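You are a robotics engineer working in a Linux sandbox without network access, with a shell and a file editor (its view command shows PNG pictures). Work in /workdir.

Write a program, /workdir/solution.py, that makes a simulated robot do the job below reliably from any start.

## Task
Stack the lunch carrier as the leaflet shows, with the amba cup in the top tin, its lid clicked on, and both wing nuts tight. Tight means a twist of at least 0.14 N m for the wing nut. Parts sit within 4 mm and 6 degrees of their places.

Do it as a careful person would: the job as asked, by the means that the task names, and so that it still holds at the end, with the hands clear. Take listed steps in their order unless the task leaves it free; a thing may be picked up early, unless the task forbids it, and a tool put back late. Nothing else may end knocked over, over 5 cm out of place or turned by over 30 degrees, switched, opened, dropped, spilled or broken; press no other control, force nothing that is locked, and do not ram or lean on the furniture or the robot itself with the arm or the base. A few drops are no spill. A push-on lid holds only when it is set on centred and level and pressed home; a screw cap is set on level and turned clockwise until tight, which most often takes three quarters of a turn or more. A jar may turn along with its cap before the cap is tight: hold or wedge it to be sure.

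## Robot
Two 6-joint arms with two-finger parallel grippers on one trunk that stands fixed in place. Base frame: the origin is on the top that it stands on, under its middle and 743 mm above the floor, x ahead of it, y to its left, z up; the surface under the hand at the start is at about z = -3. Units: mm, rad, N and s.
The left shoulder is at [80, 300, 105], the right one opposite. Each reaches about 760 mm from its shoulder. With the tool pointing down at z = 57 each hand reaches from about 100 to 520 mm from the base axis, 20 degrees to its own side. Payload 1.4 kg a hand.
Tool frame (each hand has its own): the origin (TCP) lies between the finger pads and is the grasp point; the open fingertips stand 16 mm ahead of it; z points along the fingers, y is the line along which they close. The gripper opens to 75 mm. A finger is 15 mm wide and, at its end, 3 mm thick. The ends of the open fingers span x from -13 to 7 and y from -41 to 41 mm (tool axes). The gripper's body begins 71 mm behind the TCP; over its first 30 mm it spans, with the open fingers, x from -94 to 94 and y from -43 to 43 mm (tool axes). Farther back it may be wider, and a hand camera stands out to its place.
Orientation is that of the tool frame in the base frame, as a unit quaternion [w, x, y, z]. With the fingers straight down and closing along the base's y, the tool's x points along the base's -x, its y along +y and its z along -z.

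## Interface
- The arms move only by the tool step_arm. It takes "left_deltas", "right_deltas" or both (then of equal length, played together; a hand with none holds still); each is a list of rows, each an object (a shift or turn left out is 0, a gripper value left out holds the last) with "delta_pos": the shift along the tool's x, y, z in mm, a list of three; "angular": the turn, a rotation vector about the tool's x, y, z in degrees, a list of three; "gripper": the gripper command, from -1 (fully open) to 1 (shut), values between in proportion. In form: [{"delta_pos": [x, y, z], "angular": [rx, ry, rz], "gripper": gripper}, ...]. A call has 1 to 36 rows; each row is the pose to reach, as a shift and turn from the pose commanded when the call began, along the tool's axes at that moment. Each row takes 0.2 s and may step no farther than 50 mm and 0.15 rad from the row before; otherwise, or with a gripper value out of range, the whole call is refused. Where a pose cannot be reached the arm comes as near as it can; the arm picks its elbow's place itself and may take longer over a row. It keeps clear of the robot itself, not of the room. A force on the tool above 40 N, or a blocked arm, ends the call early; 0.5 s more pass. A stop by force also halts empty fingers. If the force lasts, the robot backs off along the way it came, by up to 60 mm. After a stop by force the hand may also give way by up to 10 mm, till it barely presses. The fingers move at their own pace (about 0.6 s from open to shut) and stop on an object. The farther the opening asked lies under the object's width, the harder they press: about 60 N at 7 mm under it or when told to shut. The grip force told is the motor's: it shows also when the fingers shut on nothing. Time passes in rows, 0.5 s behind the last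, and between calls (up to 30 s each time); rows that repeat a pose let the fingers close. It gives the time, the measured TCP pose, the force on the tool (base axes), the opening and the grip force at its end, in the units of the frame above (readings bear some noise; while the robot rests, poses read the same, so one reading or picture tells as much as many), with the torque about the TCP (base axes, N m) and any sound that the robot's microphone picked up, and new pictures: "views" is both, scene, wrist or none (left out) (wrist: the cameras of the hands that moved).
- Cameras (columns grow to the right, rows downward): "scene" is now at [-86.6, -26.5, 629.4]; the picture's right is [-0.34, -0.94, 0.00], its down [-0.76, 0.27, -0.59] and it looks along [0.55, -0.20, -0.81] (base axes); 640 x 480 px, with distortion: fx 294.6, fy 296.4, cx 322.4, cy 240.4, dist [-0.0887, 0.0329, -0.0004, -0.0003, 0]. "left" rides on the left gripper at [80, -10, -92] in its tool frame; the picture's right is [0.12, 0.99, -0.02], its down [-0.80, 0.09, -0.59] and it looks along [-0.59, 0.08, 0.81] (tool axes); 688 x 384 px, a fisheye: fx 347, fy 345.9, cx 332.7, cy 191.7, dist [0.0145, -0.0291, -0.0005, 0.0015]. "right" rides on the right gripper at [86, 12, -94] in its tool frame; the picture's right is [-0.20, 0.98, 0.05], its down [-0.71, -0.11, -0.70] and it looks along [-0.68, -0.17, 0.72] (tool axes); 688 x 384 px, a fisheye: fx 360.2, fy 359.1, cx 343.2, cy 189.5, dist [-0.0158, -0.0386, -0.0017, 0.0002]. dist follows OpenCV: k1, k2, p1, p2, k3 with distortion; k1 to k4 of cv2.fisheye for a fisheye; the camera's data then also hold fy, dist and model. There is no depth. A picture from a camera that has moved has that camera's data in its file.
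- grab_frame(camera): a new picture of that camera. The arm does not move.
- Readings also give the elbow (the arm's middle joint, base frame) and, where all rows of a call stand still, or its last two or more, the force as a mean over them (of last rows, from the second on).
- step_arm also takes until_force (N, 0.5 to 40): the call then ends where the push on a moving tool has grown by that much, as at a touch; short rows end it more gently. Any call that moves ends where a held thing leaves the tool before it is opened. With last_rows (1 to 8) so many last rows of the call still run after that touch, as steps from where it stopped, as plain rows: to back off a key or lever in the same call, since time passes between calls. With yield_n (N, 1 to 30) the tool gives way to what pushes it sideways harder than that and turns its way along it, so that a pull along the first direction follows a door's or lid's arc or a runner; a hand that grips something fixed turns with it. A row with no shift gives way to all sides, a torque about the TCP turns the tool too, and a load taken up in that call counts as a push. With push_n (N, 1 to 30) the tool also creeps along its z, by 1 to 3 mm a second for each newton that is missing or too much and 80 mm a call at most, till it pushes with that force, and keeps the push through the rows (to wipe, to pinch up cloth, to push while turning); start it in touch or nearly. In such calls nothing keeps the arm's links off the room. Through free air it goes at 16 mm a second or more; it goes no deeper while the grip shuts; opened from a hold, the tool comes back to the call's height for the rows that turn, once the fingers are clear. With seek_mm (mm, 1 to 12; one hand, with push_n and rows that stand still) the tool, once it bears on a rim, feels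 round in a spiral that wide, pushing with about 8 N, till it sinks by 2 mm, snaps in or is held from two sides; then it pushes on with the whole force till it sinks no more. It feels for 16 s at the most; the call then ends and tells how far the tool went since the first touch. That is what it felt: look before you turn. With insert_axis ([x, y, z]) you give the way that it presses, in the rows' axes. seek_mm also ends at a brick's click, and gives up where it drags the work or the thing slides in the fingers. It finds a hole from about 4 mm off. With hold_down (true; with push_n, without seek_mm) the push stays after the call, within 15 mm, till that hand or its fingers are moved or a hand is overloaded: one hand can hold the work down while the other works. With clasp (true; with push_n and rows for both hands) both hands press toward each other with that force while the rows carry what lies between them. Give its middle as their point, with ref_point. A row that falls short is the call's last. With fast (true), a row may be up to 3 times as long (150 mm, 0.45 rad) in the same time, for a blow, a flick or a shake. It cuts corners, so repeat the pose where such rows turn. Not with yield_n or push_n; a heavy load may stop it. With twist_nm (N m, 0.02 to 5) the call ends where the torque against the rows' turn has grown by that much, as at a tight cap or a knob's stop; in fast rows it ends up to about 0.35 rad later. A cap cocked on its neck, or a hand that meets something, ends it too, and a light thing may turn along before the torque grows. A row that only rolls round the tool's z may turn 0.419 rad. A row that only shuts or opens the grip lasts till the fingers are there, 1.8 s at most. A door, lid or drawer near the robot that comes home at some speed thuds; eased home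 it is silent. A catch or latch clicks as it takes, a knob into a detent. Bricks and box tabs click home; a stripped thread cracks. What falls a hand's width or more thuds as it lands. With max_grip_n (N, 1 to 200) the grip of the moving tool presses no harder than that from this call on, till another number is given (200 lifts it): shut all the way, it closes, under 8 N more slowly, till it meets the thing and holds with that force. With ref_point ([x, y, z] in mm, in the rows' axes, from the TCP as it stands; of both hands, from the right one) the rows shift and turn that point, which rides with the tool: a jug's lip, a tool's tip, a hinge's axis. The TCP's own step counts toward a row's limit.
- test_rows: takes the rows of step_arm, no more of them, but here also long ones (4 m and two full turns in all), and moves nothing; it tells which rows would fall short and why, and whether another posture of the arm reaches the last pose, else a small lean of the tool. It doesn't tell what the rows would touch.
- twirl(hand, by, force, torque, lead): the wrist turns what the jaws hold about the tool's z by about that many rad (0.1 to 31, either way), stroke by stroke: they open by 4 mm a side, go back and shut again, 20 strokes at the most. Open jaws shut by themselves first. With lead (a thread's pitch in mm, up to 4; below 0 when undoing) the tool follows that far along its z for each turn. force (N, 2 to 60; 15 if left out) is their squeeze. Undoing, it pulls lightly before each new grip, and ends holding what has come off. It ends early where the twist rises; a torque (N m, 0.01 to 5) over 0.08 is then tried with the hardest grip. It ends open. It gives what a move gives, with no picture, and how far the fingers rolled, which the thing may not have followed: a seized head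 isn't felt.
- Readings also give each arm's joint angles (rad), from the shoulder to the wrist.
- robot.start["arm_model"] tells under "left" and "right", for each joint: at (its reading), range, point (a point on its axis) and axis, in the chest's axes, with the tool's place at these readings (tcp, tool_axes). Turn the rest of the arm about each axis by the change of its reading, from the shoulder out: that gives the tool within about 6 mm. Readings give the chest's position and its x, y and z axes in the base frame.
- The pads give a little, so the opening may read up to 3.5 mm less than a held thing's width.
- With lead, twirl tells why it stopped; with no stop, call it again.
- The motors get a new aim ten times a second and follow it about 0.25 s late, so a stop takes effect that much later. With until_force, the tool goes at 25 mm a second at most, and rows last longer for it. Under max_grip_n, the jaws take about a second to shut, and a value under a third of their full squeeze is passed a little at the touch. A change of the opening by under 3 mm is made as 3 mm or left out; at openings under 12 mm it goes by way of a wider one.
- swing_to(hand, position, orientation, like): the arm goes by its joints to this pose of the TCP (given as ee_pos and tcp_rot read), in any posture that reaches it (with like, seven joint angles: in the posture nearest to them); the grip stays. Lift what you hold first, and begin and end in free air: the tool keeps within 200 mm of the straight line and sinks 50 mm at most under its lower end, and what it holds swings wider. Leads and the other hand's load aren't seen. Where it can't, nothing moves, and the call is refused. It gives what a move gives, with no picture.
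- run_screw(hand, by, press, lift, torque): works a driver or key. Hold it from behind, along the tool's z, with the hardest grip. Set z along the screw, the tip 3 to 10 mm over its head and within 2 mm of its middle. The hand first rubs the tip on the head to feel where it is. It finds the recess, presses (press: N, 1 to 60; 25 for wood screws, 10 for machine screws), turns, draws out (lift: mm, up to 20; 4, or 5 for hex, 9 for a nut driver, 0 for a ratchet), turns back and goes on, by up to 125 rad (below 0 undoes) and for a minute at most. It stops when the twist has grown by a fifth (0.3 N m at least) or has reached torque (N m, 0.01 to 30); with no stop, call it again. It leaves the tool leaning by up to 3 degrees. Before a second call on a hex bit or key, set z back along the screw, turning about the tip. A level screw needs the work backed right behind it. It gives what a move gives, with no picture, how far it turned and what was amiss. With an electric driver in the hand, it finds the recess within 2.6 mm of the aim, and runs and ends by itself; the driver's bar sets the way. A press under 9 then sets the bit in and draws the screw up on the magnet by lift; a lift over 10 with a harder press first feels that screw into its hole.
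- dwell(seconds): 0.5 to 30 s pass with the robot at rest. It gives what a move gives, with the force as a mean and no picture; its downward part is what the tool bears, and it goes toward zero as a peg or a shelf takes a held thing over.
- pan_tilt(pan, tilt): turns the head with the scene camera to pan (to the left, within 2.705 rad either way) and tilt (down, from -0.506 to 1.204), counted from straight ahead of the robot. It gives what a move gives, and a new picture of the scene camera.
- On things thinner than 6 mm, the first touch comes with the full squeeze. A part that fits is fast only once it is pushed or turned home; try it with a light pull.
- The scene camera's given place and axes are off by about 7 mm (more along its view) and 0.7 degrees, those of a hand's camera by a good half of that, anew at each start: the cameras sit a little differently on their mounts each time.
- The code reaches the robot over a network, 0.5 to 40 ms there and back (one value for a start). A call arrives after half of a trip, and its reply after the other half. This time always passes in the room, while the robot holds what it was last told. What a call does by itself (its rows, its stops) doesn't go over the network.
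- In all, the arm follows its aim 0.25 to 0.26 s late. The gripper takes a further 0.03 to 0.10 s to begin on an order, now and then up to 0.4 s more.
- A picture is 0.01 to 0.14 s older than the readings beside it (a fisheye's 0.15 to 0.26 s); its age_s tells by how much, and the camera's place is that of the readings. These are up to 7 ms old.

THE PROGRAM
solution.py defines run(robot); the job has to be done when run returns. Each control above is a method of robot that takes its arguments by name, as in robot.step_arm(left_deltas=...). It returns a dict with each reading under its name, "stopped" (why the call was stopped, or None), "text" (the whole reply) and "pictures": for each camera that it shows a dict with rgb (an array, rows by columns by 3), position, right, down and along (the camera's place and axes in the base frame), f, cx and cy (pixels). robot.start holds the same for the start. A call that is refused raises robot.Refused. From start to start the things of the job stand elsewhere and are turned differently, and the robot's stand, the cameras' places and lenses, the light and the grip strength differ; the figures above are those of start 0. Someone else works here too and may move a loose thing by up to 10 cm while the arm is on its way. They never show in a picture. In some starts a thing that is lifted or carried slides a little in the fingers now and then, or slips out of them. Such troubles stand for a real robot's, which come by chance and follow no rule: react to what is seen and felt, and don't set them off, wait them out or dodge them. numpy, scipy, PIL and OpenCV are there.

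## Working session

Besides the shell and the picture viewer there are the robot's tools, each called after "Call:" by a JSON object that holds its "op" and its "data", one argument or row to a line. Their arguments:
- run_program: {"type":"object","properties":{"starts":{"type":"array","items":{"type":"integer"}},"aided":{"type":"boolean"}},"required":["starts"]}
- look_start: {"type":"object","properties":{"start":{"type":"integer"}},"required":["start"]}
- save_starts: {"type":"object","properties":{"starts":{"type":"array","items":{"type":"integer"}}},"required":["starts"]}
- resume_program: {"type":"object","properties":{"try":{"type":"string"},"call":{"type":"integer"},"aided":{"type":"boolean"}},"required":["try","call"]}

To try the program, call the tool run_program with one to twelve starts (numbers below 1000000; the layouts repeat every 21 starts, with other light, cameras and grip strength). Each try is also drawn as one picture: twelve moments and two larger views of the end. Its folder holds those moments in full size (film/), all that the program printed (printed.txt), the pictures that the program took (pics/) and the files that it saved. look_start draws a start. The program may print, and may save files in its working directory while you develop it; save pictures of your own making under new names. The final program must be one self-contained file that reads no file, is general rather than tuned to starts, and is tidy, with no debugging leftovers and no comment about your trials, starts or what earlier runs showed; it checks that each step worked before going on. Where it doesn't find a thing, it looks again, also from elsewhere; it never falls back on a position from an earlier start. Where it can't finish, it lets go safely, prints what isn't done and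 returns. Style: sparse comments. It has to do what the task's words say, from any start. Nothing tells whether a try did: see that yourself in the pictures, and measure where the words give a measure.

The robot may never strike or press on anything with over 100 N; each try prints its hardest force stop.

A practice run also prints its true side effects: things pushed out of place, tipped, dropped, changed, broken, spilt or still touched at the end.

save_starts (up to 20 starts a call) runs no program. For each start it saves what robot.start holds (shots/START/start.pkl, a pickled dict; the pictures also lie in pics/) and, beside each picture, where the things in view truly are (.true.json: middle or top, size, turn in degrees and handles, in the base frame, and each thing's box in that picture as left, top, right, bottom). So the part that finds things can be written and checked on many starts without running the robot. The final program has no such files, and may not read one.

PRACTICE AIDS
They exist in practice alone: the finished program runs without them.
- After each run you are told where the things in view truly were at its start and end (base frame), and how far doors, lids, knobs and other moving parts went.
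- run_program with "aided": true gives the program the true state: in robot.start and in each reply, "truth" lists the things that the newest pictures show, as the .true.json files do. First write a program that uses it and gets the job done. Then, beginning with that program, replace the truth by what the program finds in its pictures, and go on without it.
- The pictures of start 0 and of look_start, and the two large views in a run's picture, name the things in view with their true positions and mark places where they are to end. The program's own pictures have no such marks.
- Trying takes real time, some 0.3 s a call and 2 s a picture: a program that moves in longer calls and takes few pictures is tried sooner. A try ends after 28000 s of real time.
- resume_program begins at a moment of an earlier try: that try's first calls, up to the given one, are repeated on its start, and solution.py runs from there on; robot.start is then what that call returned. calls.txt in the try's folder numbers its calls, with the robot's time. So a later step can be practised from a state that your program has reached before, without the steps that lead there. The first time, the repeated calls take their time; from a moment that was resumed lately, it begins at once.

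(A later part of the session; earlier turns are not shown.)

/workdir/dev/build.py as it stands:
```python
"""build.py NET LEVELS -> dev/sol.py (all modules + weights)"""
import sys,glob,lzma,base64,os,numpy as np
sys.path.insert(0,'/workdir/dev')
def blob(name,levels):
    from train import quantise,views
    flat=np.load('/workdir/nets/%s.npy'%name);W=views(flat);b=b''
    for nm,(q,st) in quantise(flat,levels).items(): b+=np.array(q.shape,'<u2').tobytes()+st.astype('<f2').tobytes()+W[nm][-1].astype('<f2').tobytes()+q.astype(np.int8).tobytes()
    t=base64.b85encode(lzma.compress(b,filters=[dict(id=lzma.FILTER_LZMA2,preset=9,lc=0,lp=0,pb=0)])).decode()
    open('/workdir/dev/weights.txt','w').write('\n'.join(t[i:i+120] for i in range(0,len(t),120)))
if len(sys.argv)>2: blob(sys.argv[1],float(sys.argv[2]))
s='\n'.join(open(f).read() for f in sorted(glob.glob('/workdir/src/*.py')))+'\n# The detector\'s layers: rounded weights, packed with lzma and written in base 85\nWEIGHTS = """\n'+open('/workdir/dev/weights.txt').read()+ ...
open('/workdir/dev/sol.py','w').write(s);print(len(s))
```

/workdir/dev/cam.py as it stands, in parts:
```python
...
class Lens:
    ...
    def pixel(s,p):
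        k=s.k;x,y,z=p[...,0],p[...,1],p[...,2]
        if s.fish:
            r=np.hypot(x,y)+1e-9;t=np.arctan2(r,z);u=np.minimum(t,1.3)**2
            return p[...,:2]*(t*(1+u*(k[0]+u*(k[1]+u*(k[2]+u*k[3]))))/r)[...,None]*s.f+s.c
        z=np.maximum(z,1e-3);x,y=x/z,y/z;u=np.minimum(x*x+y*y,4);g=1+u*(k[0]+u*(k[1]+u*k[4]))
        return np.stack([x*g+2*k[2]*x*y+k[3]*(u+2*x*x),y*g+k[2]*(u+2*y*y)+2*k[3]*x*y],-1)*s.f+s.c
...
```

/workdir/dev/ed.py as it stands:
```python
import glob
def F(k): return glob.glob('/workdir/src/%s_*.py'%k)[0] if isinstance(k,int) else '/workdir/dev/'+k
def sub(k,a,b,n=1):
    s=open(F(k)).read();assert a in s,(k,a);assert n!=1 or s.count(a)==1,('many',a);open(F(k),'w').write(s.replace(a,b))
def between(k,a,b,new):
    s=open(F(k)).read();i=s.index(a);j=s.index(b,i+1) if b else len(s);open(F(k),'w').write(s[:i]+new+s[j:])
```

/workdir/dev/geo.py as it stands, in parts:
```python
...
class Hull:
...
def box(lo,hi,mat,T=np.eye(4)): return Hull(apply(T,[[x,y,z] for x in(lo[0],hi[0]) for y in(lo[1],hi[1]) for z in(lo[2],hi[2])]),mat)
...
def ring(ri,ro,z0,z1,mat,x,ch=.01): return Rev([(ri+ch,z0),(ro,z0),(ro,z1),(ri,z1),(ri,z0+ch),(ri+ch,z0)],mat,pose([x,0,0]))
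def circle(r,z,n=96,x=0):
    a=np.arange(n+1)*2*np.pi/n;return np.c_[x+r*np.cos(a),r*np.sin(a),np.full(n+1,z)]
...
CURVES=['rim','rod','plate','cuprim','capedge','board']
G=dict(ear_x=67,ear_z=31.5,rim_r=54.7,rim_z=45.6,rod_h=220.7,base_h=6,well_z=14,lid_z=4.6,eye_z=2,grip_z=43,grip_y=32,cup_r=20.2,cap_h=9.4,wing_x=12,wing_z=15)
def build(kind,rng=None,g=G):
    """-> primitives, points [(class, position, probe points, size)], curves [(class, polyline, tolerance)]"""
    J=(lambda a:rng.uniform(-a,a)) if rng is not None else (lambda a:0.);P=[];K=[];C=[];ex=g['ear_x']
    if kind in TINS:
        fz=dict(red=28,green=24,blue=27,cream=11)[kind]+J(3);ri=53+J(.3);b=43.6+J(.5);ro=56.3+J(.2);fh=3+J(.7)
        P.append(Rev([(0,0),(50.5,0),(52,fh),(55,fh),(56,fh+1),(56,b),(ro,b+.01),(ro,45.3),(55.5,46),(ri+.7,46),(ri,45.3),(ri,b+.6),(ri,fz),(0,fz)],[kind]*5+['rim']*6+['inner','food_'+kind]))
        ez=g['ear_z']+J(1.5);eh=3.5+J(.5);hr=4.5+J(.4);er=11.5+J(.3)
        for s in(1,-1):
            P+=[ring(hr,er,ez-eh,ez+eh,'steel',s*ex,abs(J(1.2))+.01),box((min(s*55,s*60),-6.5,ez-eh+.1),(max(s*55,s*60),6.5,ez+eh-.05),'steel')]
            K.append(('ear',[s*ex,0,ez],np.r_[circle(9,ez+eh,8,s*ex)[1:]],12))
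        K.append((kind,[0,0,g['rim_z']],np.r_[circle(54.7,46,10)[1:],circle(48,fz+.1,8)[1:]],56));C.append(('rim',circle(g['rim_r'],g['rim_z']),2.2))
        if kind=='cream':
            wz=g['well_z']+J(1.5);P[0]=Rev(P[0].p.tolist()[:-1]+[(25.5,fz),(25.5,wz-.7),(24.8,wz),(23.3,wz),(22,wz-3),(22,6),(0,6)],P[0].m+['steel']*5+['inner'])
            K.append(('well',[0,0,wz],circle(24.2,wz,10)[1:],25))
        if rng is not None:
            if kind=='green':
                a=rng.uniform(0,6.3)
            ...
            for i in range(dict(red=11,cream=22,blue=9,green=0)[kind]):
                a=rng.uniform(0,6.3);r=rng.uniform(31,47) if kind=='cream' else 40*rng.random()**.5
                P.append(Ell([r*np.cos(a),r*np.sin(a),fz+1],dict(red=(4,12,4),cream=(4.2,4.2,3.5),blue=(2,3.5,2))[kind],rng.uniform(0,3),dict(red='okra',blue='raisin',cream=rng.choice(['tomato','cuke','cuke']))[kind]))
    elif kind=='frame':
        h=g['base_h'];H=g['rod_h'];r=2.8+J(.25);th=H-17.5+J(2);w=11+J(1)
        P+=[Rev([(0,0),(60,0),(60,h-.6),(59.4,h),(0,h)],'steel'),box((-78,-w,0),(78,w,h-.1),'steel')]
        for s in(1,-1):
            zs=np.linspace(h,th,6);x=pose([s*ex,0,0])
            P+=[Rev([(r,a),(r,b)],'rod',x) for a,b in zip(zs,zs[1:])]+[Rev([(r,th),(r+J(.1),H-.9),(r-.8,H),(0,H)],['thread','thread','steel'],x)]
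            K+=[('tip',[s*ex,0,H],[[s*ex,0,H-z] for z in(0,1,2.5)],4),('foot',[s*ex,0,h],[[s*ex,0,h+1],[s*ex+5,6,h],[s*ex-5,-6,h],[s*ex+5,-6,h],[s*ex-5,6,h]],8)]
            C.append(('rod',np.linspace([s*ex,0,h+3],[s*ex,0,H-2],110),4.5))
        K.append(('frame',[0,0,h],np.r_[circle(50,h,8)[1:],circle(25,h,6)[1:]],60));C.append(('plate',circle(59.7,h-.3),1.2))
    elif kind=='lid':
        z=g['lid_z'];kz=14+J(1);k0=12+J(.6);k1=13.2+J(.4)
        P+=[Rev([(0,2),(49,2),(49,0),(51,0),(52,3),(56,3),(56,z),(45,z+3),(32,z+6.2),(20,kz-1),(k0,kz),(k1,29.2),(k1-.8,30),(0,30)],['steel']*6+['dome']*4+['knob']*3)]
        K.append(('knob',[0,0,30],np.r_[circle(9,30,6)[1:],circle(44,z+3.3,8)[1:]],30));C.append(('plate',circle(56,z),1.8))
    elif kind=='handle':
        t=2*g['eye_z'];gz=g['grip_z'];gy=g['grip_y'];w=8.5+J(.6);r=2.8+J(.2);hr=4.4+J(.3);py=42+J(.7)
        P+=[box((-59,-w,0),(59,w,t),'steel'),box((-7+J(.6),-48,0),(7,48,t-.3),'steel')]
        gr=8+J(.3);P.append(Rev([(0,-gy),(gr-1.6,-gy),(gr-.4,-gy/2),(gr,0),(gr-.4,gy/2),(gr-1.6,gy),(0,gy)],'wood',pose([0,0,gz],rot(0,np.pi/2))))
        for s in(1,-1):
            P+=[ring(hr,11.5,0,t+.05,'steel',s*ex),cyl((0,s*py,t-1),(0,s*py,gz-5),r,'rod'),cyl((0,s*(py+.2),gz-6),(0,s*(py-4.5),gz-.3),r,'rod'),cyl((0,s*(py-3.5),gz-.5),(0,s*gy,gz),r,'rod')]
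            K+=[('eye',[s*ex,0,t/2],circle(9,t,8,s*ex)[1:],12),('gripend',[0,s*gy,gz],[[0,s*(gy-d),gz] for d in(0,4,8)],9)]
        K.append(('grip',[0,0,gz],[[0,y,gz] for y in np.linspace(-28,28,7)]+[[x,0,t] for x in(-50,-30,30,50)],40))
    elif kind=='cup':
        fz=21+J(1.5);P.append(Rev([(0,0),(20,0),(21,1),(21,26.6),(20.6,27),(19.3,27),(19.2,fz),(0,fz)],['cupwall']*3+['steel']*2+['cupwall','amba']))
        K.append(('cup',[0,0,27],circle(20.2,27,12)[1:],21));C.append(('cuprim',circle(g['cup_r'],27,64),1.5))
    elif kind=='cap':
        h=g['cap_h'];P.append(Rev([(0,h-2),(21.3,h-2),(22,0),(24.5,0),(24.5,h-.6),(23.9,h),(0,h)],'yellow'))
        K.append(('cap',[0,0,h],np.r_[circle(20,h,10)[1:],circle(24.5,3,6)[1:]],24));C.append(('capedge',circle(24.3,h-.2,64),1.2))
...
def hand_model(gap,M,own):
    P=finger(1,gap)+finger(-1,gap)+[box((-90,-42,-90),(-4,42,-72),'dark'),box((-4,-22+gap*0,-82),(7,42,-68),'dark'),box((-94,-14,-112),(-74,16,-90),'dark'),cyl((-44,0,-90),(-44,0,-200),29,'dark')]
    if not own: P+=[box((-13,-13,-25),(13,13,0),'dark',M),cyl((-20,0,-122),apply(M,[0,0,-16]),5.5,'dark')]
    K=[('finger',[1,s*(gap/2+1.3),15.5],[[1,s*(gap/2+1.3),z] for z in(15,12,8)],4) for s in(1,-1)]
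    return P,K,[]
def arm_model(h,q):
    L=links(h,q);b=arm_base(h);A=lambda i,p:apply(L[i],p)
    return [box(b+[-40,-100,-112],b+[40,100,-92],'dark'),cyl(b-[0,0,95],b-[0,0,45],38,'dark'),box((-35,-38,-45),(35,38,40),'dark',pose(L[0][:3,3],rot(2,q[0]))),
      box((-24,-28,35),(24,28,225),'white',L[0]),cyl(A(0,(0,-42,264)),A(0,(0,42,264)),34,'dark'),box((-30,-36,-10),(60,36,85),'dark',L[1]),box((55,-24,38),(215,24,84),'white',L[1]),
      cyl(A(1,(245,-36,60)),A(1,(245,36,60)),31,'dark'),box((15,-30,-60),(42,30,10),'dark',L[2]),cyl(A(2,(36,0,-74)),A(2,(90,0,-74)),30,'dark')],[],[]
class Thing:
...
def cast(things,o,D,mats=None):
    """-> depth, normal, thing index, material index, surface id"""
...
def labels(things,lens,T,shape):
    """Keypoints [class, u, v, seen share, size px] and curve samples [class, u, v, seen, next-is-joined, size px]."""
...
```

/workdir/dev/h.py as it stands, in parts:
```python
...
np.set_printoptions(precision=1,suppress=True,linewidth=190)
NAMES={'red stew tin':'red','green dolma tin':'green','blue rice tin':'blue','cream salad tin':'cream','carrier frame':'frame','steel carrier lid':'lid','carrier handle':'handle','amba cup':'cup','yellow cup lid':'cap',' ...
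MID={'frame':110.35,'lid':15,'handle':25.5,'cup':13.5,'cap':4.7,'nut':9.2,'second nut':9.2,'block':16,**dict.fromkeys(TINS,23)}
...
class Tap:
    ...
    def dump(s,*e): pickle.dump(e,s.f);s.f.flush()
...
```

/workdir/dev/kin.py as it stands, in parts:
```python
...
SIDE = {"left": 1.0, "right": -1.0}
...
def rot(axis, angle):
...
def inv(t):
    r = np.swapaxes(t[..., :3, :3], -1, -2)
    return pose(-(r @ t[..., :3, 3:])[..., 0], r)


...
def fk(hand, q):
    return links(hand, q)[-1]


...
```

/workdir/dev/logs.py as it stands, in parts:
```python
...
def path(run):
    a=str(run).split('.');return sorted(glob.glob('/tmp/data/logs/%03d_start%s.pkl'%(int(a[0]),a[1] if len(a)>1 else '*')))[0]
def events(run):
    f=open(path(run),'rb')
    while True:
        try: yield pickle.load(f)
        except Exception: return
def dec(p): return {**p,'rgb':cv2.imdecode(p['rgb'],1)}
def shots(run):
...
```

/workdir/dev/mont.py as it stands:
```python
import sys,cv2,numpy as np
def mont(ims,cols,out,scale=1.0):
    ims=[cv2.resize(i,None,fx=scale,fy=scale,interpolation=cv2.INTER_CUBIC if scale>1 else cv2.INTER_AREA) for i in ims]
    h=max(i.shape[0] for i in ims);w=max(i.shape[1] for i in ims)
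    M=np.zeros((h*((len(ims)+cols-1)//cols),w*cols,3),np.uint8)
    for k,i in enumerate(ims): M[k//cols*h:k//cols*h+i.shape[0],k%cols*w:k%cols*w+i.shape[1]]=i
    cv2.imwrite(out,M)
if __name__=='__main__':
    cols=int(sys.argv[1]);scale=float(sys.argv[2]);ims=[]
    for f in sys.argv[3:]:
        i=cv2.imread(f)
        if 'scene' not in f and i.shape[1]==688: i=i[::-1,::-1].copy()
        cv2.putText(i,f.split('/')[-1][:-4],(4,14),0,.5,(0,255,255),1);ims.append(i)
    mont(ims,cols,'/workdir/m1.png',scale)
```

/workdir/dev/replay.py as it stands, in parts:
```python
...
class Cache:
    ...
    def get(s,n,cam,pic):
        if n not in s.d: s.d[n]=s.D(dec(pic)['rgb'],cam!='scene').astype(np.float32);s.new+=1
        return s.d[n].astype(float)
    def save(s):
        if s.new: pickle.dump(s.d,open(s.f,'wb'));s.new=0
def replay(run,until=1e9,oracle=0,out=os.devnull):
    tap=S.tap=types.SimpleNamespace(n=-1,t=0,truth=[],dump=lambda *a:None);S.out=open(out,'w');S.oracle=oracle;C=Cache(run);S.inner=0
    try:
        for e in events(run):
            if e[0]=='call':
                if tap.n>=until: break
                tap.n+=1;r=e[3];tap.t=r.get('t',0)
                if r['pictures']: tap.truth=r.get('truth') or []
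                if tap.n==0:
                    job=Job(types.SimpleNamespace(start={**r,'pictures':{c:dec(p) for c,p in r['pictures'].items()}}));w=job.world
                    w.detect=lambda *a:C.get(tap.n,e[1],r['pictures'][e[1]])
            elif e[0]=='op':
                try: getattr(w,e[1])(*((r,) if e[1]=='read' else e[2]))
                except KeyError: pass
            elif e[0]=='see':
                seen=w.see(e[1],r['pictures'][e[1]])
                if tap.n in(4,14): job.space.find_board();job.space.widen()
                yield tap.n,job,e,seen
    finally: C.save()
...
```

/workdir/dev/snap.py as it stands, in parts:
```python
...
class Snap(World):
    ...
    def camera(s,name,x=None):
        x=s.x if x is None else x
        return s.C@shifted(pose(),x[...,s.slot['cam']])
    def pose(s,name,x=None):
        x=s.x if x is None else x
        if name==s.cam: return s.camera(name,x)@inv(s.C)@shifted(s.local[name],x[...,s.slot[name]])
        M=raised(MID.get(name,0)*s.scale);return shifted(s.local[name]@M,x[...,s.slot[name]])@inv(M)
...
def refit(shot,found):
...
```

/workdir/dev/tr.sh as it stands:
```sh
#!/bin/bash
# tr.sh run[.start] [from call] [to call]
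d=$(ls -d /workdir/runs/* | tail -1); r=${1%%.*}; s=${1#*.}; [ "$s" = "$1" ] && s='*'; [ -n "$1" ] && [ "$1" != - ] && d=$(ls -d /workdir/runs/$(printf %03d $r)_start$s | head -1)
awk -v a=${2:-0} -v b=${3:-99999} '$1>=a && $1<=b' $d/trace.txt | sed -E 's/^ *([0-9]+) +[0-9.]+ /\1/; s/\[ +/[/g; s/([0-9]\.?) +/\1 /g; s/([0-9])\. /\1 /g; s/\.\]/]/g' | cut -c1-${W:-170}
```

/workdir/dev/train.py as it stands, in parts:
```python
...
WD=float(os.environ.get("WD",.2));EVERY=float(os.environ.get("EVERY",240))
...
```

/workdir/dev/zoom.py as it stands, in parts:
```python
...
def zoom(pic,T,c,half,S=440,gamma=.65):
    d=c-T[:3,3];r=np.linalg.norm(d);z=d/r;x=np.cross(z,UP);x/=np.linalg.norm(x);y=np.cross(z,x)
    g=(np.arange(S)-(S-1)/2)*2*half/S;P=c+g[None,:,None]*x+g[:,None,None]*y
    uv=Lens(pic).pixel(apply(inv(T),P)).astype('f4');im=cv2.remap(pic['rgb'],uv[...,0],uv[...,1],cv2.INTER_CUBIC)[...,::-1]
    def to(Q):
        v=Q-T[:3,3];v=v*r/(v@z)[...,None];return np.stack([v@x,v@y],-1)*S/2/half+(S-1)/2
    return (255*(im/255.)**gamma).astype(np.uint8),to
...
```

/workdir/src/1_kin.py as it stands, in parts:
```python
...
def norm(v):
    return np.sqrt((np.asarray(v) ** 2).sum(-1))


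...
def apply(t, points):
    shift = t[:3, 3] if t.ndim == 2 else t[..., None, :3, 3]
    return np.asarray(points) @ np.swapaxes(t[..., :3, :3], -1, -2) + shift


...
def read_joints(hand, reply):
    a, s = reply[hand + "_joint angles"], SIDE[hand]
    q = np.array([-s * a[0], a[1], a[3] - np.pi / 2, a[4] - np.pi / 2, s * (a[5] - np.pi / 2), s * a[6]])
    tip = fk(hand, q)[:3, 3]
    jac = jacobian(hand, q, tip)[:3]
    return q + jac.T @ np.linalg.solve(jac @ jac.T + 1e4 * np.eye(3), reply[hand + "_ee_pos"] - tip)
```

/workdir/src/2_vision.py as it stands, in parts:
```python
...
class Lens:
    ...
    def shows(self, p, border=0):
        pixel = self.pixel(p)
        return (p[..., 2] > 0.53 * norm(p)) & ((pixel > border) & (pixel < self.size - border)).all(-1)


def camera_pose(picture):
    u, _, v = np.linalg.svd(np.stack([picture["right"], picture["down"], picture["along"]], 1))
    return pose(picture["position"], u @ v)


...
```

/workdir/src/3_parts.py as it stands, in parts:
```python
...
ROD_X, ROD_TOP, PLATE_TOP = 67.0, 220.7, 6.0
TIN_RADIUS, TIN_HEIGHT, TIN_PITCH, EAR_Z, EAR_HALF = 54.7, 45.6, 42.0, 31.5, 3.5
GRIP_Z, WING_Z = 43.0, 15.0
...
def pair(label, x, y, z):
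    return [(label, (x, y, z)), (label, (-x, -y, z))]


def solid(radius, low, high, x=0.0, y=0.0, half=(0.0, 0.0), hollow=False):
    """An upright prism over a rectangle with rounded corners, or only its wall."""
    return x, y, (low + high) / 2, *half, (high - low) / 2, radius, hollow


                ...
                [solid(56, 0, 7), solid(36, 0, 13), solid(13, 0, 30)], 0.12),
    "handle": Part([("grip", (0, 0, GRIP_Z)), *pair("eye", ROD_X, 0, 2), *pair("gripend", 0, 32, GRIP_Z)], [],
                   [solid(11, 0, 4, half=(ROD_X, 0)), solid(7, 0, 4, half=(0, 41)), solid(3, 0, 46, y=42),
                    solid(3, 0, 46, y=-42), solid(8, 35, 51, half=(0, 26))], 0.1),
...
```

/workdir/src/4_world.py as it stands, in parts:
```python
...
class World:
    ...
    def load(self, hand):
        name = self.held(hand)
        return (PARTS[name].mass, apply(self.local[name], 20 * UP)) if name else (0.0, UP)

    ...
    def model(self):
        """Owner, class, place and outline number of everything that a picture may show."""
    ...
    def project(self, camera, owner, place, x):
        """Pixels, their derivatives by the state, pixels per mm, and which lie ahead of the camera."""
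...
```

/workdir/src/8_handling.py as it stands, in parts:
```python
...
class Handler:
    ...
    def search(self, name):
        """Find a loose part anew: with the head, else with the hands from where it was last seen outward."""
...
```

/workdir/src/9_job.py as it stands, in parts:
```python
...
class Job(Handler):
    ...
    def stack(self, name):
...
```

```bash
cd /workdir/dev; cat janitor.sh; chmod +x janitor.sh; cat > label.py <<'EOF'
"""label.py RUN... -> /tmp/data/real"""
from snap import *
from replay import Cache
import geo
def statics(Z):
    o={}
    for s in Z:
        for t in s['truth'] or []:
            if t['name'] in('peg block','lunch carrier leaflet'): o[NAMES[t['name']]]=t
        s['static']=dict(o)
def make(sh,found):
    s=refit(sh,found);cam=sh['cam'];lens=s.lens[cam];lens.fish=lens.fisheye;lens.f=lens.focal;C=s.camera(cam);TH=[];names=[]
    for n in s.parent:
        if n!='block': TH.append(geo.Thing(n,geo.build(n.split()[-1]),s.pose(n),s.scale))
    for h in SIDE:
        q=read_joints(h,sh['reply']);TH+=[geo.Thing(h,geo.hand_model(s.gap[h],MOUNT[h],h==cam),s.pose(h)),geo.Thing('arm',geo.arm_model(h,q),np.eye(4))]
    for n,t in sh['static'].items():
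        T=pose(t['centre'],rot(2,np.radians(t['yaw'])));a,b,c=np.array(t['size'])/2
        if n=='block': TH.append(geo.Thing(n,([geo.box((-a,-b,-c),(a,b,c),'x')],[('block',[k*.8*a,0,0],[[k*x*a,0,0] for x in(.95,.76,.58)],24) for k in(1,-1)],[]),T))
        else: TH.append(geo.Thing(n,([geo.Hull([[x,y+d,z] for x in(-a,a) for y,z in((0,0),(1.18*c,2*c)) for d in(0,3)],'x')],[],[('board',np.linspace([-a,-.3,.5],[a,-.3,.5],100),3)]),T@pose((0,-b,-c))))
    owner,label,place,outline=s.model();pix,jac,zoom,ahead=s.project(cam,owner,place,s.x);sig=np.sqrt(((jac@s.cov)*jac).sum((1,2)))
    K,Cv=geo.labels(TH,lens,C,tuple(lens.size[::-1]));ins=ahead&(pix>0).all(1)&(pix<lens.size).all(1)
    q={n:np.median(sig[ins&(owner==n)]/np.maximum(zoom[ins&(owner==n)],1)) for n in set(owner[ins].tolist())}
    sure={n:q[n]<1.3 and(n in s.listed or s.seen.get(n,0)>1 or n==cam) for n in q}
    for k in K:
        if CLASSES[int(k[0])]=='block':
            if cam!='scene' and s.score<3: k[3]=.25
            continue
        m=np.nonzero((label==k[0])&(outline<0))[0];i=m[norm(pix[m]-k[1:3]).argmin()]
        if k[3]>.1 and not(sure.get(owner[i]) and sig[i]<2*max(zoom[i],1)): k[3]=.25;k[4]=max(k[4],3*sig[i]+8)
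    for c in range(5):
        m=Cv[:,0]==c;j=np.nonzero((label==21+c)&ahead)[0]
        if m.any() and len(j):
            ok=np.array([sure.get(o,False) for o in owner[j[cKDTree(pix[j]).query(Cv[m,1:3])[1]]]]);Cv[m,3]*=ok|(np.arange(m.sum())%2==0)
    if cam!='scene': m=Cv[:,0]==5;Cv[m,3]*=np.arange(m.sum())%2
    s.q=q;s.sure=sure;vis=[n for n in q if n in PARTS and n!='block']
    listed=[NAMES[t['name']] for t in sh['truth'] if NAMES.get(t['name']) in PARTS and t['name']!='peg block']
    s.good=len(listed)<=len(s.listed-{'block'}) and (s.score>1.5 or not vis) and 'board' in sh['static']
    return K,Cv,s
def prepare(run):
    global MOUNT
    Z=shots(run);statics(Z);r=next(events(run))[3];MOUNT={h:inv(fk(h,read_joints(h,r)))@camera_pose(r['pictures'][h]) for h in SIDE};return Z,Cache(run)
def draw(im,K,Cv,z=1):
    im=cv2.resize((255*(im/255)**.75).astype(np.uint8),None,fx=z,fy=z,interpolation=cv2.INTER_CUBIC);P=lambda u:(((u+.5)*z-.5)*16).astype(int)
    for c in Cv[Cv[:,3]>0][::2]: cv2.circle(im,P(c[1:3]),6,(0,255,0),-1,cv2.LINE_AA,4)
    for k in K[K[:,3]>.1]: cv2.circle(im,P(k[1:3]),28,(255,0,0) if k[3]>.35 else (0,0,255),1,cv2.LINE_AA,4)
    return im
if __name__=='__main__':
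  for run in sys.argv[1:]:
    Z,D=prepare(run);last={};n=bad=0;tag=os.path.basename(path(run))[:-4].replace('_start','.')
    for f in glob.glob('/tmp/data/real/%s_*'%tag): os.remove(f)
    for sh in Z:
        cam=sh['cam'];V=inv(sh['camera']);key=np.concatenate([apply(V@sh['poses'].get(k,np.eye(4)),np.eye(3)*(12 if k in NUTS else 40)).ravel() for k in PARTS])
        old=last.setdefault(cam,[])
        if old and np.abs(np.array(old)-key).max(1).min()<(60 if cam=='scene' else 9): continue
        try: K,Cv,s=make(sh,D.get(sh['n'],cam,sh['pic']))
        except Exception as e: bad+=1;continue
        if not s.good: bad+=1;continue
        old.append(key);f='/tmp/data/real/%s_%d'%(tag,sh['n']);np.save(f+'.npy',dec(sh['pic'])['rgb']);pickle.dump((K,Cv),open(f+'.lab','wb'));n+=1
    D.save();print(run,len(Z),'kept',n,'bad',bad,flush=True)
EOF
cat > lv.py <<'EOF'
"""lv.py GLOB CLASS COUNT [half size] [seed]: crops round labelled points"""
from label import *
from mont import mont
F=sorted(glob.glob('/tmp/data/real/%s.lab'%sys.argv[1]));rng=np.random.default_rng(int(sys.argv[5]) if len(sys.argv)>5 else 0);rng.shuffle(F);o=[];R=int(sys.argv[4]);cl=[CLASSES.index(c) for c in sys.argv[2].split(',')]
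for f in F:
    K,C=pickle.load(open(f,'rb'));k=K[(K[:,0]==cl[len(o)%len(cl)])&(K[:,3]>.35)&(K[:,1:3]>10).all(1)&(K[:,1:3]<(630,374)).all(1)]
    if not len(k): continue
    k=k[k[:,4].argmax()];im=np.load(f[:-3]+'npy')
    if im.shape[1]==640 and rng.random()<.8: continue
    z=2 if k[4]*1.3<R else 1;im=np.pad(draw(im,K,C,z),((2*R,2*R),(2*R,2*R),(0,0)));x,y=(k[1:3]*z).astype(int);im=np.ascontiguousarray(im[y:y+4*R,x:x+4*R][::-1,::-1]);cv2.putText(im,os.path.basename(f)[1:-4],(2,12),0,.4,(0,255,255));o.append(im)
    if len(o)==int(sys.argv[3]): break
mont(o,1400//(4*R),'/workdir/m1.png')
EOF
time (python3 label.py 27.9 & python3 label.py 27.12 27.10; wait); python3 lv.py '*' nut,tip,ear,nut,eye,cup,grip 35 50
```

```text
#!/bin/bash
while true; do find /workdir/runs/*/pics -type f -mmin +1 -delete 2>/dev/null; free -m | awk '/Mem/{print strftime("%H:%M"),$7}' >> /tmp/data/mem.log; sleep 60; done
27.12 281 kept 176 bad 6
27.10 383 kept 236 bad 31
27.9 628 kept 362 bad 54
real	1m35.942s
user	2m56.989s
sys	0m3.933s
```

View /workdir/m1.png

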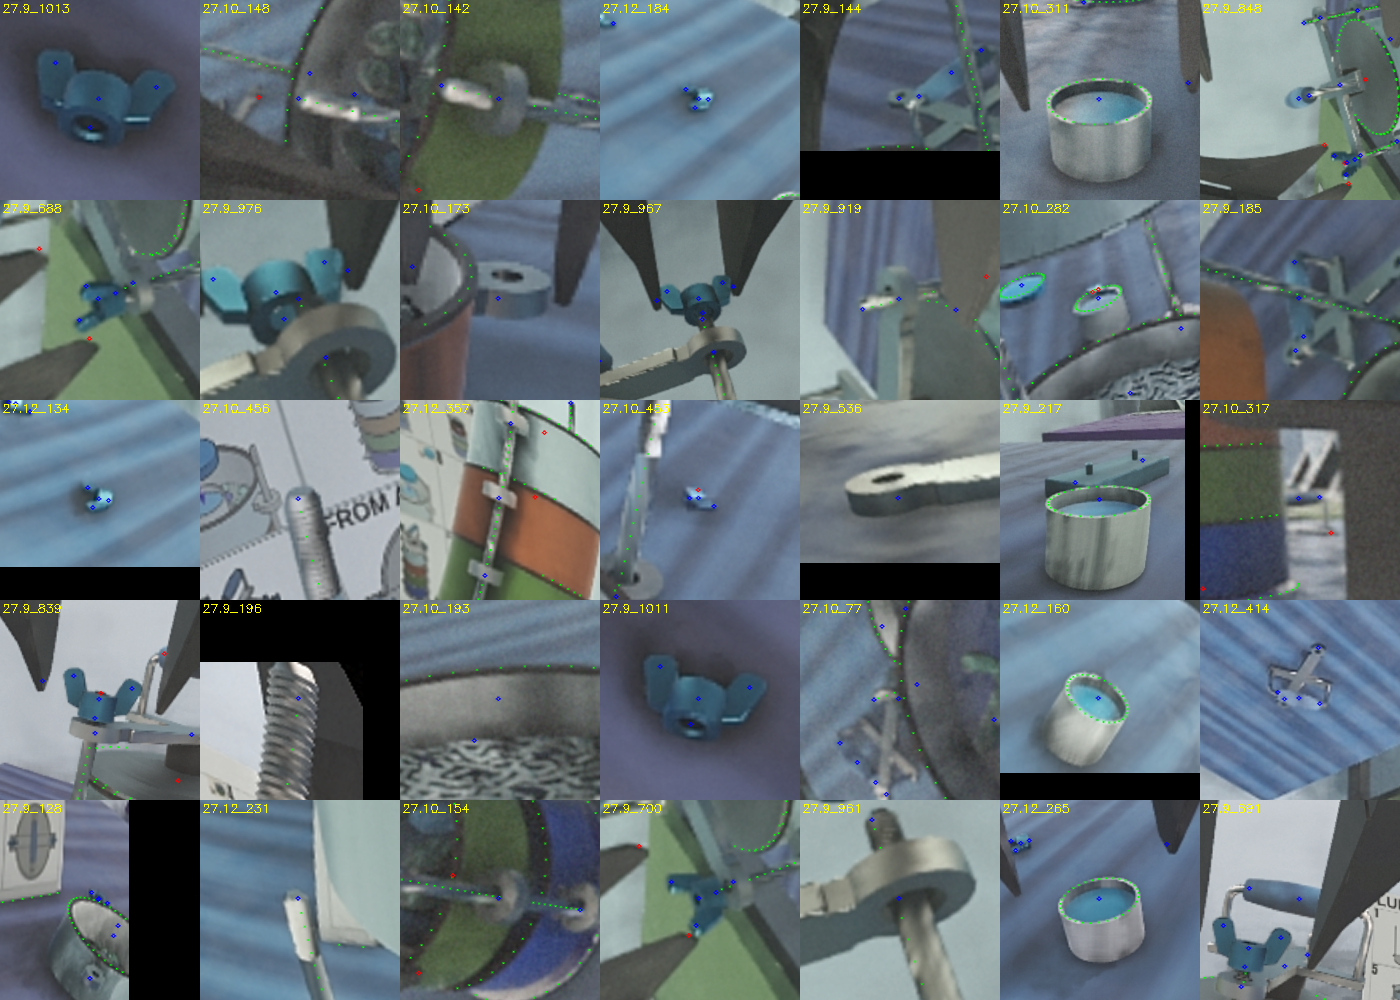

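```bash
cd /workdir/dev; (setsid nohup ./janitor.sh >/dev/null 2>&1 &); sed -i 's/\[::-1,::-1\]);cv2.putText/[::-1,::-1,::-1]);cv2.putText/' lv.py; cat > edges.py <<'EOF'
"""edges.py RUN:CALL:CLASS ..."""
import label
from label import *
from mont import mont
o=[];P={};_l=geo.labels
def grab(TH,*a): label.TH=TH;return _l(TH,*a)
geo.labels=grab
for a in sys.argv[1:]:
    run,n,c=a.split(':')
    if run not in P: P={run:prepare(run)}
    Z,D=P[run];sh=min(Z,key=lambda s:abs(s['n']-int(n)));K,Cv,s=make(sh,D.get(sh['n'],sh['cam'],sh['pic']));k=K[(K[:,0]==CLASSES.index(c))&(K[:,3]>.1)];k=k[k[:,4].argmax()]
    R=max(k[4]*dict(tip=4,eye=1.8,ear=1.8).get(c,1.35),25);N=348;g=np.linspace(R,-R,N);uv=np.stack(np.meshgrid(k[1]+g,k[2]+g),-1).astype('f');C=s.camera(s.cam)
    im=cv2.remap(dec(sh['pic'])['rgb'],uv[...,0],uv[...,1],cv2.INTER_CUBIC)[...,::-1];im=(255*(im/255)**.7).astype(np.uint8)
    Zb,Nn,TI,_,_=geo.cast([t for t in label.TH if t.name in PARTS],C[:3,3],(s.lens[s.cam].ray(uv.reshape(-1,2))@C[:3,:3].T).astype('f'),{});Zb=np.minimum(Zb,999).reshape(N,N);Nn=Nn.reshape(N,N,3)
    e=np.zeros((N,N),bool)
    for ax in(0,1): e|=(np.abs(Zb-np.roll(Zb,1,ax))>2)|(norm(Nn-np.roll(Nn,1,ax))>.6)
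    e&=(np.add.outer(np.arange(N)//3,np.arange(N)//3)%2==0);im[e]=(0,0,255);im=np.ascontiguousarray(im);cv2.putText(im,a,(2,12),0,.45,(0,255,255));o.append(im)
mont(o,4,'/workdir/m1.png')
EOF
python3 edges.py 27.9:961:eye 27.9:536:eye 27.9:967:eye 27.9:839:eye 27.9:1013:nut 27.9:976:nut 27.9:839:nut 27.9:691:grip 27.10:173:ear 27.10:142:ear 27.10:456:tip 27.12:357:ear; cat ../syn1.log | tail -2
```

```text
(no output)
```

View /workdir/m1.png

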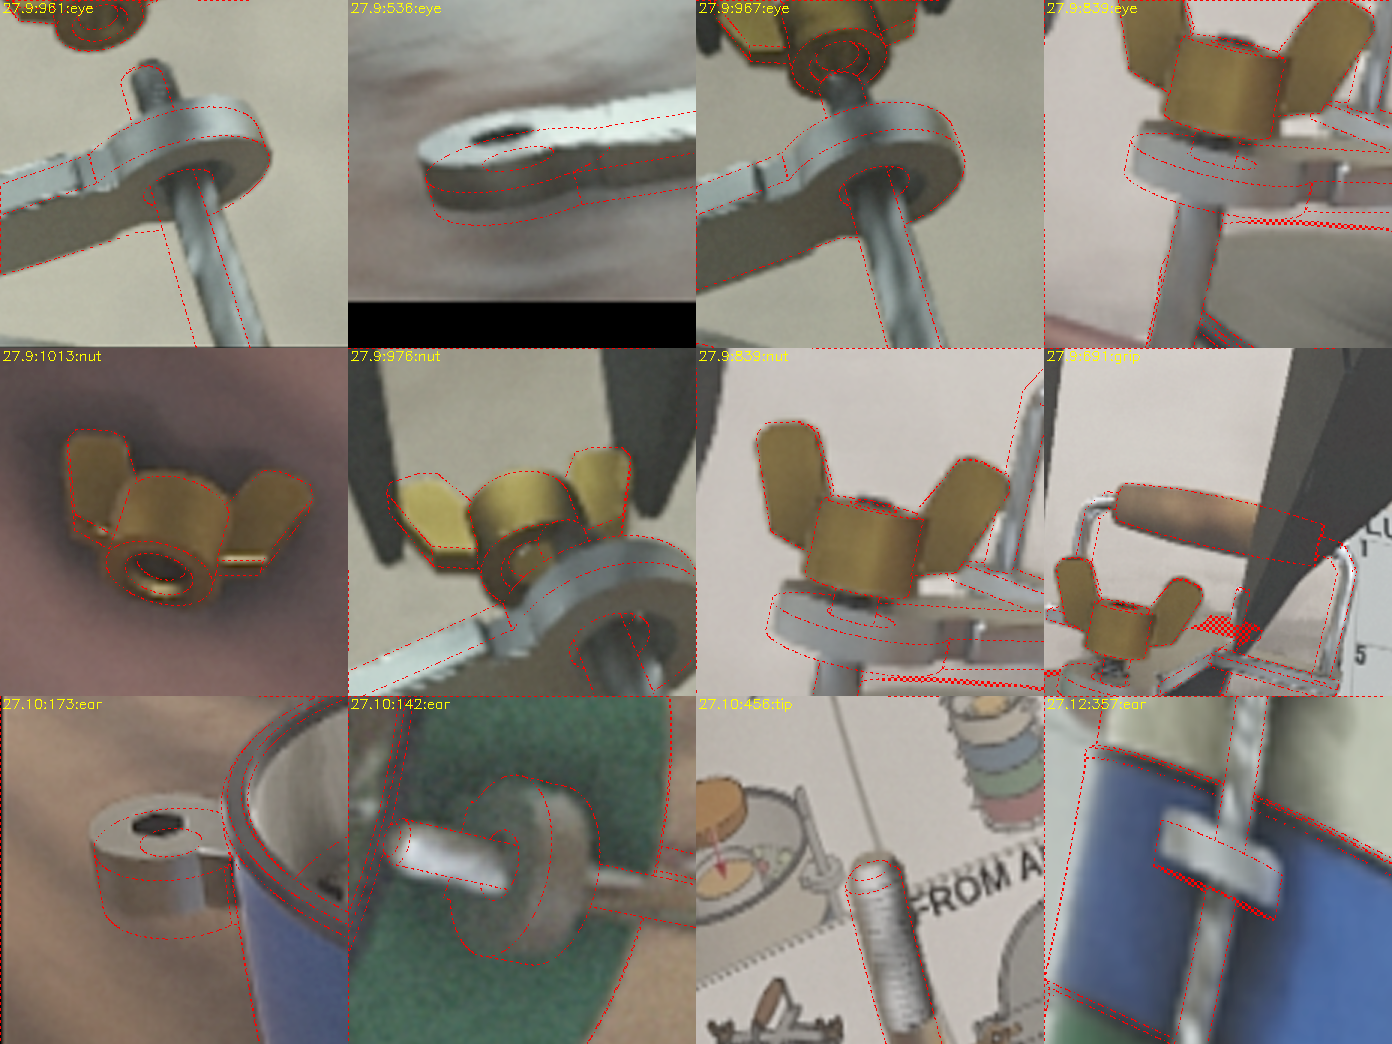

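```bash
cd /workdir/dev; cat > bias.py <<'EOF'
from label import *
A={}
for run in sys.argv[1:]:
    Z,D=prepare(run)
    for sh in Z[::2]:
        if sh['cam']=='scene': continue
        F=D.get(sh['n'],sh['cam'],sh['pic']);s=refit(sh,F)
        if s.score<4: continue
        V=inv(s.camera(s.cam));L=s.lens[s.cam]
        for n in s.listed:
            for c,p in PARTS[n].marks:
                p=np.array(p,float);u=p*(1,1,0)/(norm(p[:2])+1e-9);P=apply(V@s.pose(n),np.array([p,p+u,p+UP])*s.scale);px=L.pixel(P);f=F[F[:,0]==CLASSES.index(c)];zoom=L.focal[0]/norm(P[0])
                if not len(f) or not L.shows(P[0]) or zoom<1.3: continue
                f=f[norm(f[:,1:3]-px[0]).argmin()];r=(f[1:3]-px[0])/zoom
                if norm(r)<4 and f[3]>.45: A.setdefault(c,[]).append(np.c_[(px[1:]-px[0]).T/zoom,r])
    D.save()
for c,a in A.items():
    a=np.concatenate(a);x=np.linalg.lstsq(a[:,:2],a[:,2],rcond=1e-3)[0];print(c,len(a)//2,x,'%.2f'%(a[:,2]-a[:,:2]@x).std(),end='; ')
EOF
python3 bias.py 27.9 27.10 27.12
```

```text
foot 3 [-1.3  0.3] 0.26; ear 86 [1.3 1.3] 1.13; tip 41 [0.5 0.3] 0.40; cup 9 [ 0.  -0.6] 0.90; nut 95 [ 0.  -1.2] 0.79; wing 176 [-0.1  0.1] 0.72; cap 7 [0.  1.3] 1.08; grip 1 [ 0.  -2.5] 1.45; gripend 42 [ 0.9 -0.3] 0.92; hub 33 [ 0.  -1.4] 0.75; eye 2 [0.6 0.6] 0.94; green 1 [0.  2.5] 0.95; cream 3 [ 0.  -0.6] 1.27; well 1 [ 0.  -2.1] 0.38; 
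```

```bash
cd /workdir/dev; python3 - <<'EOF'
from ed import *
sub('geo.py',"ear_z=31.5","ear_z=32.7");sub('geo.py',"eye_z=2,","eye_z=3.2,");sub('geo.py',"eh=3.5+J(.5);hr=4.5+J(.4)","eh=3.2+J(.3);hr=3.8+J(.3)");sub('geo.py',"abs(J(1.2))+.01","2.7+J(.5)")
sub('geo.py',"hr=4.4+J(.3)","hr=3.8+J(.3)");sub('geo.py',"ring(hr,11.5,0,t+.05,'steel',s*ex)","ring(hr,11.5,.5,t-.4,'steel',s*ex,2.7+J(.5))");sub('geo.py',"box((-59,-w,0),(59,w,t),'steel'),box((-7+J(.6),-48,0),(7,48,t-.3),'steel')","box((-59,-w,.6),(59,w,t-.5),'steel'),box((-7+J(.6),-48,.6),(7,48,t-.8),'steel')")
sub('geo.py',"(r+J(.1),H-.9),(r-.8,H)","(r+J(.1),H-1.5),(r-1.3,H)")
sub(3,"42.0, 31.5, 3.5","42.0, 32.7, 3.2");sub(3,'pair("eye", ROD_X, 0, 2)','pair("eye", ROD_X, 0, 3.2)');sub(3,"solid(11, 0, 4, half=(ROD_X, 0)), solid(7, 0, 4,","solid(11, 0, 6, half=(ROD_X, 0)), solid(7, 0, 6,")
sub('label.py',"    s.good=len","    s.good=max([t['tilt'] for t in sh['truth'] if t['name']=='carrier frame']+[0])<15 and len")
EOF
python3 build.py; time (python3 label.py 27.9 27.12 27.10 27.2 27.6 27.16 25.13 26.3 24.4 24.1 24.12 23.5 & python3 label.py 27.7 27.8 27.14 27.15 25.11 25.2; wait) | tr '\n' ';'; ls /tmp/data/real | wc -l
```

```text
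392182
27.9 628 kept 362 bad 54;27.12 281 kept 176 bad 6;27.7 705 kept 398 bad 95;27.10 383 kept 236 bad 31;27.8 525 kept 331 bad 53;27.2 678 kept 398 bad 40;27.6 369 kept 228 bad 12;27.14 543 kept 310 bad 65;27.16 453 kept 295 bad 28;27.15 712 kept 428 bad 30;25.13 394 kept 212 bad 32;26.3 62 kept 38 bad 12;24.4 119 kept 54 bad 27;25.11 345 kept 177 bad 11;25.2 55 kept 13 bad 3;24.1 76 kept 52 bad 2;24.12 30 kept 19 bad 1;7454Traceback (most recent call last):
  File "/workdir/dev/label.py", line 50, in <module>
    Z,D=prepare(run);last={};n=bad=0;tag=os.path.basename(path(run))[:-4].replace('_start','.')
        ~~~~~~~^^^^^
  File "/workdir/dev/label.py", line 42, in prepare
    Z=shots(run);statics(Z);r=next(events(run))[3];MOUNT={h:inv(fk(h,read_joints(h,r)))@camera_pose(r['pictures'][h]) for h in SIDE};return Z,Cache(run)
                                                                                                    ~~~~~~~~~~~~~^^^
KeyError: 'right'

real	6m54.322s
user	12m56.046s
sys	0m6.129s
```

```bash
cd /workdir/dev; cat > go_train.sh <<'EOF'
#!/bin/bash
cd /workdir/dev; WD=${WD:-.3} OW=${OW:-2} EVERY=${EVERY:-600} setsid nohup nice -n 10 python3 train.py "$@" > /workdir/train_$1.log 2>&1 &
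EOF
chmod +x go_train.sh; ./go_train.sh c b 4200 1.5e-3 0.6 2; W=150 ./tr.sh 27.9 637 928 | grep -a "TELL\|TRUE\|!" | sed -E 's/^([0-9]+) \.*/\1 /; s/step_arm stopped in//' | cut -c1-140 | awk 'NR<12 || NR>30' | head -60
```

```text
654...TELL 1.40 lag -2 [9 10 5] [-4.7, 0.1, -0.3] [-8.6 -14 16 -2.5 -14.2 30.2] gap 11.2
673...TELL 2.97 lag -1 [13 5 3] [-4.4, 0.6, 0.3] [-8.4 -13.2 14.9 -1 -26 25.4] gap 29.2
683...TELL 4.54 lag 4 [4 3 8] [-4.3, 0.0, -0.2] [-7.3 -16.1 16.5 -6.2 -18.7 36.2] gap 11.4
695...TELL 6.11 lag -2 [15 4 9] [-4.7, -0.5, -0.2] [-5.8 -11.9 12.4 0.5 -25.2 23.8] gap 29.2
707...TELL 7.68 lag 4 [9 4 5] [-4.5, -0.6, -0.2] [-2.6 -16.7 20.2 -10 -29.6 24.7] gap 11.2
719...TELL 9.24 lag 10 [6 6 4] [-3.0, 0.3, -0.4] [-6.6 -18.9 19.7 -9.9 -20.1 38.5] gap 29.0
729...TELL 10.81 lag -0 [9 4 5] [-3.8, -0.5, 0.4] [-5.8 -11.1 14.6 -5.6 -25.6 24.3] gap 11.4
739...TELL 12.38 lag 1 [15 2 10] [-3.6, -0.5, 0.3] [-5.5 -13.3 14.5 -3.9 -15 24.3] gap 29.2
749...TELL 13.87 lag -4 [9 1 7] [-3.0, -0.6, 0.8] [-8 -6.4 10.9 -6.6 -29.4 23.4] gap 11.4
759...TELL 15.44 lag -0 [12 4 7] [-4.5, -1.0, -0.7] [-7.2 -12.3 15.4 -11.6 -25.3 24.3] gap 29.0
769...TELL 17.01 lag -0 [7 1 10] [-4.9, -1.0, 0.8] [-4.8 -13.2 19.1 -15.3 -28.7 26.4] gap 11.4
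898...TELL 32.82 lag 28 [3 6 28] [0.5, -4.1, 4.1] [-13.9 14.5 -14.3 25.1 34.1 72.7] gap 29.0
899...TRUE [([289.0, 175.0, 204.0], 92.0, 0)] [([324.0, 119.0, 101.0], 122.0, 0)]
900...TELL 32.86 lag 31 [12 4 31] [0.7, -3.5, 3.2] [-7.3 13.3 -14.6 24.2 32.8 68.5] gap 29.0
901...TELL 32.90 lag 32 [-16 11 25] [0.8, -1.1, 3.4] [-0.7 15 -13.3 18.8 43.5 73.4] gap 29.0
902...TELL 32.93 lag 37 [-1 2 31] [1.7, -2.7, 2.3] [-6.3 14.6 -13.3 15.8 40.1 70.9] gap 29.0
903...TRUE [([293.0, 177.0, 204.0], 86.0, 0)] [([324.0, 119.0, 101.0], 119.0, 0)]
904...TELL 32.98 lag 32 [-16 8 28] [3.7, -1.2, 2.4] [9 16 -12.7 -9.5 52.1 69.8] gap 29.0
905...TELL 33.01 lag 45 [-9 9 32] [3.9, -3.4, 2.9] [-7 18.3 -11.4 -34.3 52.3 75.7] gap 29.0
906...TELL 33.05 lag 41 [-4 -2 32] [3.8, -2.9, 0.9] [-5.6 23.1 -2.2 -32.3 44.5 70.5] gap 29.0
907...TRUE [([296.0, 175.0, 204.0], 80.0, 0)] [([322.0, 115.0, 101.0], 113.0, 0)]
908...TELL 33.10 lag 31 [-7 8 29] [4.3, -3.2, 1.2] [-2.9 16.3 -9.6 -43.2 49 68.8] gap 29.0
909...TELL 33.13 lag 39 [-6 1 28] [2.1, -2.6, -3.0] [-9.8 21 15.3 -36.1 45.7 73.7] gap 29.0
910...TELL 33.17 lag 40 [-10 2 31] [3.9, -2.3, -1.1] [-10.1 23.9 -2.3 -34 44.3 74.5] gap 29.0
911...TRUE [([296.0, 174.0, 204.0], 73.0, 0)] [([315.0, 112.0, 101.0], 107.0, 0)]
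912...TELL 33.22 lag 33 [-2 3 27] [3.7, -4.2, 2.1] [-12.6 20.2 -12 -43.4 42.3 71.2] gap 29.0
913...TELL 33.26 lag 33 [-2 4 25] [2.9, -3.6, -2.3] [-13.6 21.7 15.7 -43.8 41.7 71.7] gap 29.0
914...TELL 33.30 lag 34 [-2 -3 28] [3.1, -2.8, -3.1] [-13.7 23.7 13.3 -42.5 40.7 74.2] gap 29.0
915...TRUE [([296.0, 172.0, 204.0], 66.0, 0)] [([308.0, 108.0, 101.0], 100.0, 0)]
916...TELL 33.33 lag 39 [-6 5 32] [4.8, -4.3, 0.5] [-15.9 22 -0.4 -38.6 43 80.8] gap 29.0
917...TELL 33.38 lag 30 [-7 -3 27] [3.5, -4.0, -1.4] [-11.1 22.2 13.4 -36.6 34 70.3] gap 29.0
918...TELL 33.42 lag 29 [-1 5 28] [4.5, -4.2, 0.1] [-12.3 18.5 2.4 -39 33.6 70.7] gap 29.0
919...TRUE [([295.0, 173.0, 204.0], 58.0, 0)] [([298.0, 108.0, 101.0], 93.0, 0)]
920...TELL 33.46 lag 27 [-1 5 33] [2.9, -3.3, -2.5] [-12.9 17.5 17.1 -39.5 33.4 69.5] gap 29.0
921...TELL 33.51 lag 26 [-1 -6 27] [1.1, -3.4, -3.5] [-11.4 2.3 19 -40.5 30.6 68.3] gap 29.0
922...TELL 33.54 lag 28 [-3 6 28] [0.1, -2.0, -3.0] [-14.2 -11.4 21.1 -44.1 32.6 73.1] gap 29.0
923...TRUE [([294.0, 172.0, 204.0], 51.0, 0)] [([289.0, 107.0, 101.0], 86.0, 0)]
```

```bash
cd /workdir/dev; cat > tell.py <<'EOF'
import sys,re,glob
for a in sys.argv[1:]:
    run,lo,hi=a.split(':');r,s=run.split('.');o=[]
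    for l in open('/workdir/runs/%03d_start%s/trace.txt'%(int(r),s)):
        n=int(l.split()[0])
        if not int(lo)<=n<=int(hi): continue
        if m:=re.search(r'TELL (\S+) lag (\S+) \[(.*?)\]',l): o.append('%s/%s/%s'%(m[1],m[2],m[3].split()[2].rstrip('.')))
        elif m:=re.search(r'TRUE \[\(\[.*?, .*?, (.*?)\.0\], (.*?)\.0,.*\], (.*?)\.0, ',l): o.append('<z%s n%s f%s>'%m.groups())
        elif 'stopped' in l: o.append('STOP')
        elif re.search(r'\.wind ',l): o.append('|%d'%n)
    print(run,' '.join(o))
EOF
python3 tell.py 27.9:770:897 27.9:1230:1372; grep -a -m1 "stopped in.*torque" ../runs/027_start9/trace.txt | cut -c1-330
```

```text
27.9 18.58/1/8 20.15/-4/5 21.73/-5/10 23.30/1/7 24.87/2/9 26.44/0/11 28.08/14/5 29.57/-3/7 31.22/8/4 STOP 32.49/213/-19 32.50/35/15 32.53/41/18 32.57/45/22 32.61/39/20 32.65/43/25 32.71/26/21 32.75/22/27 32.79/25/27
27.9 22.15/10/9 23.71/16/9 25.28/5/12 26.92/14/10 28.48/12/9 30.03/16/7 30.07/3/10 30.11/0/9 30.15/1/10 30.19/3/6 30.24/-5/9 30.28/-8/10 30.32/-5/9 30.35/-0/9 30.39/-0/11 30.44/-3/8 30.48/-3/9 30.51/2/11 30.55/-1/11 30.59/-1/9 30.63/-2/8 30.68/-5/6 30.72/-7/7 30.76/-4/6 30.80/-3/9 30.84/-4/11 30.88/-8/9 30.92/-10/8 30.95/5/10 31.00/-3/9 31.03/-1/8 31.07/2/10 31.11/4/7 31.15/2/9 31.19/2/9 31.23/2/14 31.27/3/12 31.31/2/9 31.35/4/10 31.39/2/7 31.43/-0/13 31.47/5/13 31.51/6/10 31.55/4/9 31.59/-1/7 31.63/3/9 31.68/-3/9 31.72/-6/12 31.76/-8/10 31.80/-2/14 31.83/3/10 31.86/10/16 31.91/6/18 31.95/7/20 31.99/8/22 32.02/11/21 32.06/15/26 32.10/13/25 32.14/13/28 <z204 n48 f82> 32.17/19/29 32.21/19/30 32.25/18/29 <z204 n48 f82> 32.29/21/27 32.33/18/38
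 873 1161.8 ...! step_arm stopped in row 14 (left hand): the torque grew by the amount asked; the commanded pose is now the measured one stopped in row 14 (left hand): the torque grew by the amount asked; the commanded pose is now the measured one
```

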